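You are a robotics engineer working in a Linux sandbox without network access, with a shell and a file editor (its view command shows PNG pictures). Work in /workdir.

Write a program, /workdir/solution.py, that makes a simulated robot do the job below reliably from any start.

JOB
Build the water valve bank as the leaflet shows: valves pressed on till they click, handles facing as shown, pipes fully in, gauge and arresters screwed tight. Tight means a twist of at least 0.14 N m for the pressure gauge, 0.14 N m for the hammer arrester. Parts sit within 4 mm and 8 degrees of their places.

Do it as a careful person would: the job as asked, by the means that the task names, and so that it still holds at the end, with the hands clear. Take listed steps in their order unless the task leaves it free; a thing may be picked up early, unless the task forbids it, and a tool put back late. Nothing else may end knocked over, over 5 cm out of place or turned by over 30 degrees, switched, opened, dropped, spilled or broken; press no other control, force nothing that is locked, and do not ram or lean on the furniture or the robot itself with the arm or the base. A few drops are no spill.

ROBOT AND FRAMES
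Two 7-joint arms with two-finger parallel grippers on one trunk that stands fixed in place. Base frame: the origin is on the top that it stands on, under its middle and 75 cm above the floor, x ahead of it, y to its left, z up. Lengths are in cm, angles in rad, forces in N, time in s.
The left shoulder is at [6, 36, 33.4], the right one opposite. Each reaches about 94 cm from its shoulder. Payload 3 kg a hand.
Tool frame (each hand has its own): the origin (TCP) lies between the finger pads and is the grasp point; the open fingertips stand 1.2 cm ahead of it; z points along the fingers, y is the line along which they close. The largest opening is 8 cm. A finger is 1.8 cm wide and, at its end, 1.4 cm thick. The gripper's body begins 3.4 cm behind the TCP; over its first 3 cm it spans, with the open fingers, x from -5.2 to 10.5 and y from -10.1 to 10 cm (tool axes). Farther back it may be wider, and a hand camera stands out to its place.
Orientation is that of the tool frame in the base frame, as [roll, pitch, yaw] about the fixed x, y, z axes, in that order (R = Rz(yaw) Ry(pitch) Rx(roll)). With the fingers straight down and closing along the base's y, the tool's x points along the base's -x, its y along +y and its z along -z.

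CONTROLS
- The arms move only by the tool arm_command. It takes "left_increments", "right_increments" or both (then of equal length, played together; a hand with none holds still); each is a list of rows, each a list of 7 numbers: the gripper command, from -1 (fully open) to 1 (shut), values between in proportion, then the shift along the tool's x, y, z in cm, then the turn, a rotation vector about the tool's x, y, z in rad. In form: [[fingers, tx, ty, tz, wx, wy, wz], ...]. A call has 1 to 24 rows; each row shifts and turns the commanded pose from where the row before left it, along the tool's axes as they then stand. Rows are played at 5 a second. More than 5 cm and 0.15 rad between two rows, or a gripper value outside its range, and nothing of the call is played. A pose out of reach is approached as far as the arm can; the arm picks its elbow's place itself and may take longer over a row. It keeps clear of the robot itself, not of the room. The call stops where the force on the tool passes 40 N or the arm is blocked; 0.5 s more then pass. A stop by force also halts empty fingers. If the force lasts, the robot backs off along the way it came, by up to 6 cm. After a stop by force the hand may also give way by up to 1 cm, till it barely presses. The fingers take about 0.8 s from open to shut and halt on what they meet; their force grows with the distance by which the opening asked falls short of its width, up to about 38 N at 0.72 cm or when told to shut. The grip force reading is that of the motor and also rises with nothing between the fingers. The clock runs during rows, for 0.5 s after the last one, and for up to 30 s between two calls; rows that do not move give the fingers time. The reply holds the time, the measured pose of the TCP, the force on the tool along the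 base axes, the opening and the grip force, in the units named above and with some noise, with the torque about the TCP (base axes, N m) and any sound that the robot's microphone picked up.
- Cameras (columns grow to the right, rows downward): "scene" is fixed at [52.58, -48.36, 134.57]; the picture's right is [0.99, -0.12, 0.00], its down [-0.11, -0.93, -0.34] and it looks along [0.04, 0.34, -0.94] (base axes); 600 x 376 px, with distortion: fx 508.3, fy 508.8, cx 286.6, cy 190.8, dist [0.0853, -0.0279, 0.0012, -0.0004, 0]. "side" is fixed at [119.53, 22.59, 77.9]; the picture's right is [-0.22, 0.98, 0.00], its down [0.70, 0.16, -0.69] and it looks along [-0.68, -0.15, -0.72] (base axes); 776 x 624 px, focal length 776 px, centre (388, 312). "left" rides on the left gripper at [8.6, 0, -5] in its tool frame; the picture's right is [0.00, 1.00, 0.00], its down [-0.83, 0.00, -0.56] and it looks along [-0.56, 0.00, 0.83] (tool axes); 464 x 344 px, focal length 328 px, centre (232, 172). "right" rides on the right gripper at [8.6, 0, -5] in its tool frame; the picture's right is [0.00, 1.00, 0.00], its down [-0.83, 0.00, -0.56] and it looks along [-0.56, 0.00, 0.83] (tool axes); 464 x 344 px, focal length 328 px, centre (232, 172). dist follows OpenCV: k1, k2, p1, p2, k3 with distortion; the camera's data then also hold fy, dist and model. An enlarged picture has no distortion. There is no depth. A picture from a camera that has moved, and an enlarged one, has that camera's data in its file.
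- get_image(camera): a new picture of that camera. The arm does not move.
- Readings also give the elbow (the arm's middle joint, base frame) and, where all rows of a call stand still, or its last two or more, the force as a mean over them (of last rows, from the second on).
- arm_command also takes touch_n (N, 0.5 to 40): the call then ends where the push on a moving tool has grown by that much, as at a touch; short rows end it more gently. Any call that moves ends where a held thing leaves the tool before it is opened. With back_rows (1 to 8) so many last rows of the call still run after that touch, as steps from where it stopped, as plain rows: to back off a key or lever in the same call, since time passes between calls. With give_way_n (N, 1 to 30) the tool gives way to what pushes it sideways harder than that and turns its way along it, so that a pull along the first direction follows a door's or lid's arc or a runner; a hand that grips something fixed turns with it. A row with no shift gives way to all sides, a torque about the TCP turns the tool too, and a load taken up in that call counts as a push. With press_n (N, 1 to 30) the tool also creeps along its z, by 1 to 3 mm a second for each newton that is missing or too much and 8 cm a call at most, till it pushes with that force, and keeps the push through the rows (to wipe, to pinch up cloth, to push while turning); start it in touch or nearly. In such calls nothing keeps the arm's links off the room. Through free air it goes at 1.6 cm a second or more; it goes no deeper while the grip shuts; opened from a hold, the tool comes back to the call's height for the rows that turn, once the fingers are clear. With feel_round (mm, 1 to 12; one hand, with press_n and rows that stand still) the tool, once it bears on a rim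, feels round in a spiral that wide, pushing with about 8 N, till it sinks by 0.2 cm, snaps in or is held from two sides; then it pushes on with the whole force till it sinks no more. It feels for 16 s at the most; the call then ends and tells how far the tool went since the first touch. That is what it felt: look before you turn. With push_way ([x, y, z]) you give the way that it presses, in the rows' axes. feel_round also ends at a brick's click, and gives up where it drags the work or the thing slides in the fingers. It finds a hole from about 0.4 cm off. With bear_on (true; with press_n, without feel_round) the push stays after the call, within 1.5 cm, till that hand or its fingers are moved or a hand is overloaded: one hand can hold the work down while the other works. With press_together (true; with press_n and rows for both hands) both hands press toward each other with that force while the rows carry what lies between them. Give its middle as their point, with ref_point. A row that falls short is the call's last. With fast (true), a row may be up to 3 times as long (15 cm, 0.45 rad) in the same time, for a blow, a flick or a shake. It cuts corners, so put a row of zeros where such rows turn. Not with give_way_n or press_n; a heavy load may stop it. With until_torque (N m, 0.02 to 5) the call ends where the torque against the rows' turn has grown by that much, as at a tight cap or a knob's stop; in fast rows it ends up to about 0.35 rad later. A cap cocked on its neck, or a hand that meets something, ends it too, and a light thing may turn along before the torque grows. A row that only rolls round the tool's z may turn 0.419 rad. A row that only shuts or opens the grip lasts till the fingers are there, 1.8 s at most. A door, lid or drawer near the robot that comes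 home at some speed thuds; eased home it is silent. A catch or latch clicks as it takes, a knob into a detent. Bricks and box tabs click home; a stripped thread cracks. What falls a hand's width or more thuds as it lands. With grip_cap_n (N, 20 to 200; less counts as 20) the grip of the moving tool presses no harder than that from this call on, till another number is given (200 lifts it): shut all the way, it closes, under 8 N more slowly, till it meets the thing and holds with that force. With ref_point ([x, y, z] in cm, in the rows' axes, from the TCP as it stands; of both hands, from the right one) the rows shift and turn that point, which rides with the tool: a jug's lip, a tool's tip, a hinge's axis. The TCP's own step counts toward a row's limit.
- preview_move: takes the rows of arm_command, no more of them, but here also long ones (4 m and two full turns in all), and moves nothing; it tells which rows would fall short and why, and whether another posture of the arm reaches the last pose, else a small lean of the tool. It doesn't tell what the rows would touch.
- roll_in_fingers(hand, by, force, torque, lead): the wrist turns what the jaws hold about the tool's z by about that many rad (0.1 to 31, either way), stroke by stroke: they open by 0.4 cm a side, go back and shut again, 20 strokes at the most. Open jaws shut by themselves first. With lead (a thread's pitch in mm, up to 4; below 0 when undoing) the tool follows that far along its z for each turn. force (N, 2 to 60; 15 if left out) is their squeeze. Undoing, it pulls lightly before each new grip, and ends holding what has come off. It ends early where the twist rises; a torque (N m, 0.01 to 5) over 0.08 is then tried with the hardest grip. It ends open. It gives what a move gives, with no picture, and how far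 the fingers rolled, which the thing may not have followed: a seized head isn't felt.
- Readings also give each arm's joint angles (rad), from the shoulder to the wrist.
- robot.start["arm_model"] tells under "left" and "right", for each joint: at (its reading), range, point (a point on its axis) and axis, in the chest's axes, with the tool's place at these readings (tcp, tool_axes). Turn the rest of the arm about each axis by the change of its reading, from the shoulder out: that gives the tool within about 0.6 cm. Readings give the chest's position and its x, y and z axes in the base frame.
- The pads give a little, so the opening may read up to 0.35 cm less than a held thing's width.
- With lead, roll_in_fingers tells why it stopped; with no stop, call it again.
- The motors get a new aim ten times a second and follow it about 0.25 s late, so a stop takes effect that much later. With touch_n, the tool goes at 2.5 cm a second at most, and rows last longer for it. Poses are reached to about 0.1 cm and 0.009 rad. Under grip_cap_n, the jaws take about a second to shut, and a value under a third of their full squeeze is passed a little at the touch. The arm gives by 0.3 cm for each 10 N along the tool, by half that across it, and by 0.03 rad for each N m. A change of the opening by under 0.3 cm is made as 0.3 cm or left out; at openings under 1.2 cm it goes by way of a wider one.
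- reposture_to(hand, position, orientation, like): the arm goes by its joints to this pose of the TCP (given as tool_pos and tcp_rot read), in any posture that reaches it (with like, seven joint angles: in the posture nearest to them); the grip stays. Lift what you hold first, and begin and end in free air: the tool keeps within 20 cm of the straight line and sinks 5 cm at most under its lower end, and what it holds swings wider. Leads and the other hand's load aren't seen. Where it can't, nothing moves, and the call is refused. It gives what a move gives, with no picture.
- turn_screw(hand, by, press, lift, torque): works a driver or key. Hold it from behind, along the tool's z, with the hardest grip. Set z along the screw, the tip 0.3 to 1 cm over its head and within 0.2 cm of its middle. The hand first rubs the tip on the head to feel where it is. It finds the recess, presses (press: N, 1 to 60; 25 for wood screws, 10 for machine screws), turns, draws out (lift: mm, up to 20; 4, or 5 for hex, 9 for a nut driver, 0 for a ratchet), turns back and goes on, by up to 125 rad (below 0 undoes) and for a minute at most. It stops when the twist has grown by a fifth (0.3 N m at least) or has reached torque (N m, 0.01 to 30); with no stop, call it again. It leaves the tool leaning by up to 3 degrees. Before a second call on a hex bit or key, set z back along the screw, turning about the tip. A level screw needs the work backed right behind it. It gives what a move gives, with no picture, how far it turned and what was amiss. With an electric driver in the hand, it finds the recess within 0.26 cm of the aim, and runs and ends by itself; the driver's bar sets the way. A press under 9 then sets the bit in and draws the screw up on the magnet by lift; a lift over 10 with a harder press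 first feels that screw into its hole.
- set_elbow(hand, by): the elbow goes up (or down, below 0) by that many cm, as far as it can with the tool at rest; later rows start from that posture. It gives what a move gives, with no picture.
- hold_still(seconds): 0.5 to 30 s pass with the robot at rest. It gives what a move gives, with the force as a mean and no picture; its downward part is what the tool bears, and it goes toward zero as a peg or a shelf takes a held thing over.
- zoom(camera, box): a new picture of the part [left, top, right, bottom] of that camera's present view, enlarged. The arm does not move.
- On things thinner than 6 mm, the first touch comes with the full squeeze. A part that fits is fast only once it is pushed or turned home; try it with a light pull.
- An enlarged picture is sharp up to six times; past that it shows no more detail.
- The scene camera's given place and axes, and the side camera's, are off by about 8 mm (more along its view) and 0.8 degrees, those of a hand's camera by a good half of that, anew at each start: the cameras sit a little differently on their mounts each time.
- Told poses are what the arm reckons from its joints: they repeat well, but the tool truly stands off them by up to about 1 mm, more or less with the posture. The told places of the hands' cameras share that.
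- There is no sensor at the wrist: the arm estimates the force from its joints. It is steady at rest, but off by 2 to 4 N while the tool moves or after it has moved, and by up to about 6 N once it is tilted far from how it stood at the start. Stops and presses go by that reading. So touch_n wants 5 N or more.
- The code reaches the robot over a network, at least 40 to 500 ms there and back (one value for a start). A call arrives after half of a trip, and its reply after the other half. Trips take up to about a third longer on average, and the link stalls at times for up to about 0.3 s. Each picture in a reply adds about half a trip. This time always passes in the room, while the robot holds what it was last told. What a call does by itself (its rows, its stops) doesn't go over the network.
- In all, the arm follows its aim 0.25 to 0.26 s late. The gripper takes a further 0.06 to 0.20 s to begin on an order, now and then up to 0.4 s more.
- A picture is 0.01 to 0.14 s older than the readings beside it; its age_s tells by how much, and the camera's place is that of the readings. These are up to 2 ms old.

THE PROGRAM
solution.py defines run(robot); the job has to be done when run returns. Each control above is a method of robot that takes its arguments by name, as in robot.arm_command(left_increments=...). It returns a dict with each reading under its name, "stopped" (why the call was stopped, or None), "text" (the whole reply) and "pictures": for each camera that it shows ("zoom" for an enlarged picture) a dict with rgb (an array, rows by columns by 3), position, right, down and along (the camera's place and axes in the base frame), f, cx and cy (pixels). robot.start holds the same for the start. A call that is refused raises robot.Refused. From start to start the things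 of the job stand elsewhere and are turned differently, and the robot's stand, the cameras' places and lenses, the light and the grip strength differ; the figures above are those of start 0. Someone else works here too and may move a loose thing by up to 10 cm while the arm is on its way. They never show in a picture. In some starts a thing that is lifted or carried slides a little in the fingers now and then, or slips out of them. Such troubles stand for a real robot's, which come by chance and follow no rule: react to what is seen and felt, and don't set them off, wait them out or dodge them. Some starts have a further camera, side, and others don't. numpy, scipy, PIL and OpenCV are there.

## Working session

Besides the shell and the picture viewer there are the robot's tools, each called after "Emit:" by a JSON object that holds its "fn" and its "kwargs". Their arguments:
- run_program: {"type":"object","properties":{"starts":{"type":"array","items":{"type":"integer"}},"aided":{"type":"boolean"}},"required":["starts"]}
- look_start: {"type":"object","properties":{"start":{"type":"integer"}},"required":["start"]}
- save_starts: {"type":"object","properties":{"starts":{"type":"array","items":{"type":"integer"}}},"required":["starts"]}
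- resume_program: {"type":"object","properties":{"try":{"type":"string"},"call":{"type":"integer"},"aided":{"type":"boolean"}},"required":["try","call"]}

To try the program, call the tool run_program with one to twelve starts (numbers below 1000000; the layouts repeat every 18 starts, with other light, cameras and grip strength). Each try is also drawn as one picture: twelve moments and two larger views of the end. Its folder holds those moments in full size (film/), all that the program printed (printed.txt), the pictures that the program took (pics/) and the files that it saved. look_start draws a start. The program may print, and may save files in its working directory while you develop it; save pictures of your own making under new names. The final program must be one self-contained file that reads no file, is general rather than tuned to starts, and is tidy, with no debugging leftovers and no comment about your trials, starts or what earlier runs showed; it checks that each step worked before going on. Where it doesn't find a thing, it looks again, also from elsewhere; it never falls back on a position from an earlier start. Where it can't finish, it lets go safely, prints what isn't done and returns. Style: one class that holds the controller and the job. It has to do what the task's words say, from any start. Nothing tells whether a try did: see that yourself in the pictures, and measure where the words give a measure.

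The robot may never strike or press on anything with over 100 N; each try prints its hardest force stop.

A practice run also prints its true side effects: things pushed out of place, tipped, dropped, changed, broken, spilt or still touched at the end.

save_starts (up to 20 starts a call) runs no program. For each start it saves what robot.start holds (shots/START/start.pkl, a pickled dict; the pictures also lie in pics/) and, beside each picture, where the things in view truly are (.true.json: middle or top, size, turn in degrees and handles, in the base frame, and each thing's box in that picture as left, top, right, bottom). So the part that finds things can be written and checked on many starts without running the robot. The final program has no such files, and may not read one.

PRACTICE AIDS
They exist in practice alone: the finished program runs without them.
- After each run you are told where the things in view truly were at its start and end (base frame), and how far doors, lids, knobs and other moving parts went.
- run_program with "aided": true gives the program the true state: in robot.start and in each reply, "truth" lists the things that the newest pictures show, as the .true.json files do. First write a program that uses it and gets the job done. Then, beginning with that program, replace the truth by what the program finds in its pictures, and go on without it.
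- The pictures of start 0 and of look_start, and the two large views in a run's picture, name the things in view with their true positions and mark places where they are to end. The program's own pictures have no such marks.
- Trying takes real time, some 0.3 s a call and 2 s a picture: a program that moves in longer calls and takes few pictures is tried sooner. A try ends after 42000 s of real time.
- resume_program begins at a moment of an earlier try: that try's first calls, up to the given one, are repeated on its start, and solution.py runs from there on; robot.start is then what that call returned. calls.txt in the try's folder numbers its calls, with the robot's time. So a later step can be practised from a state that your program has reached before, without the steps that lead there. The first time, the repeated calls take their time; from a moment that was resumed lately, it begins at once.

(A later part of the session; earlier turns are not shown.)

View /workdir/tmp/ends040b.png

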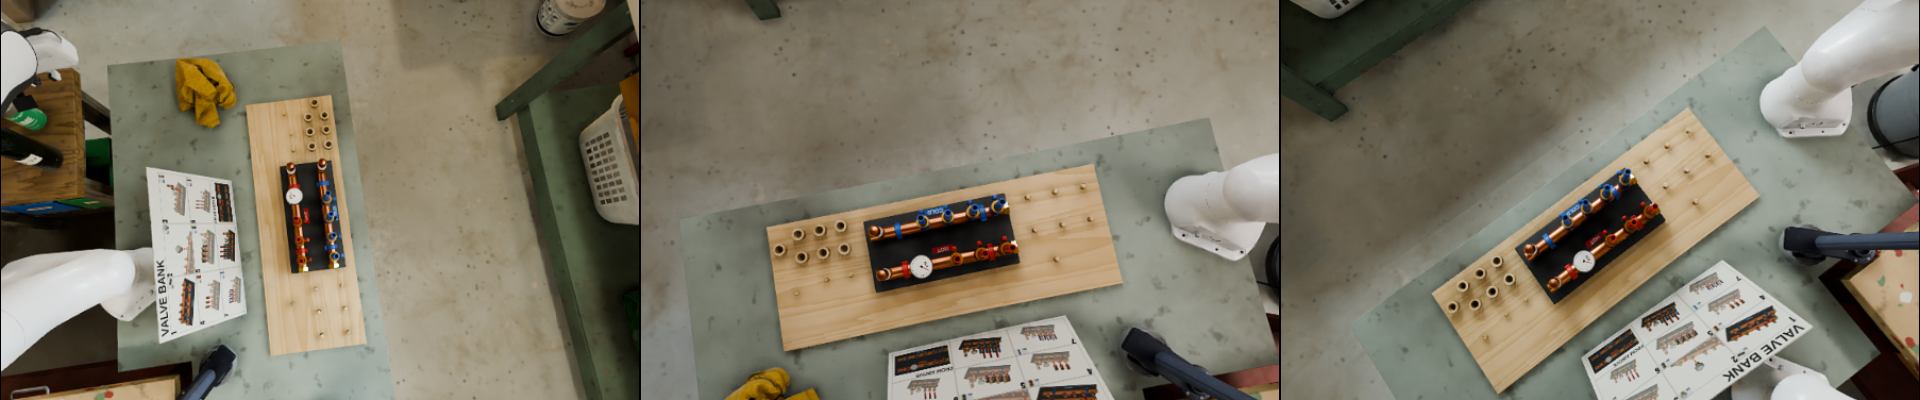

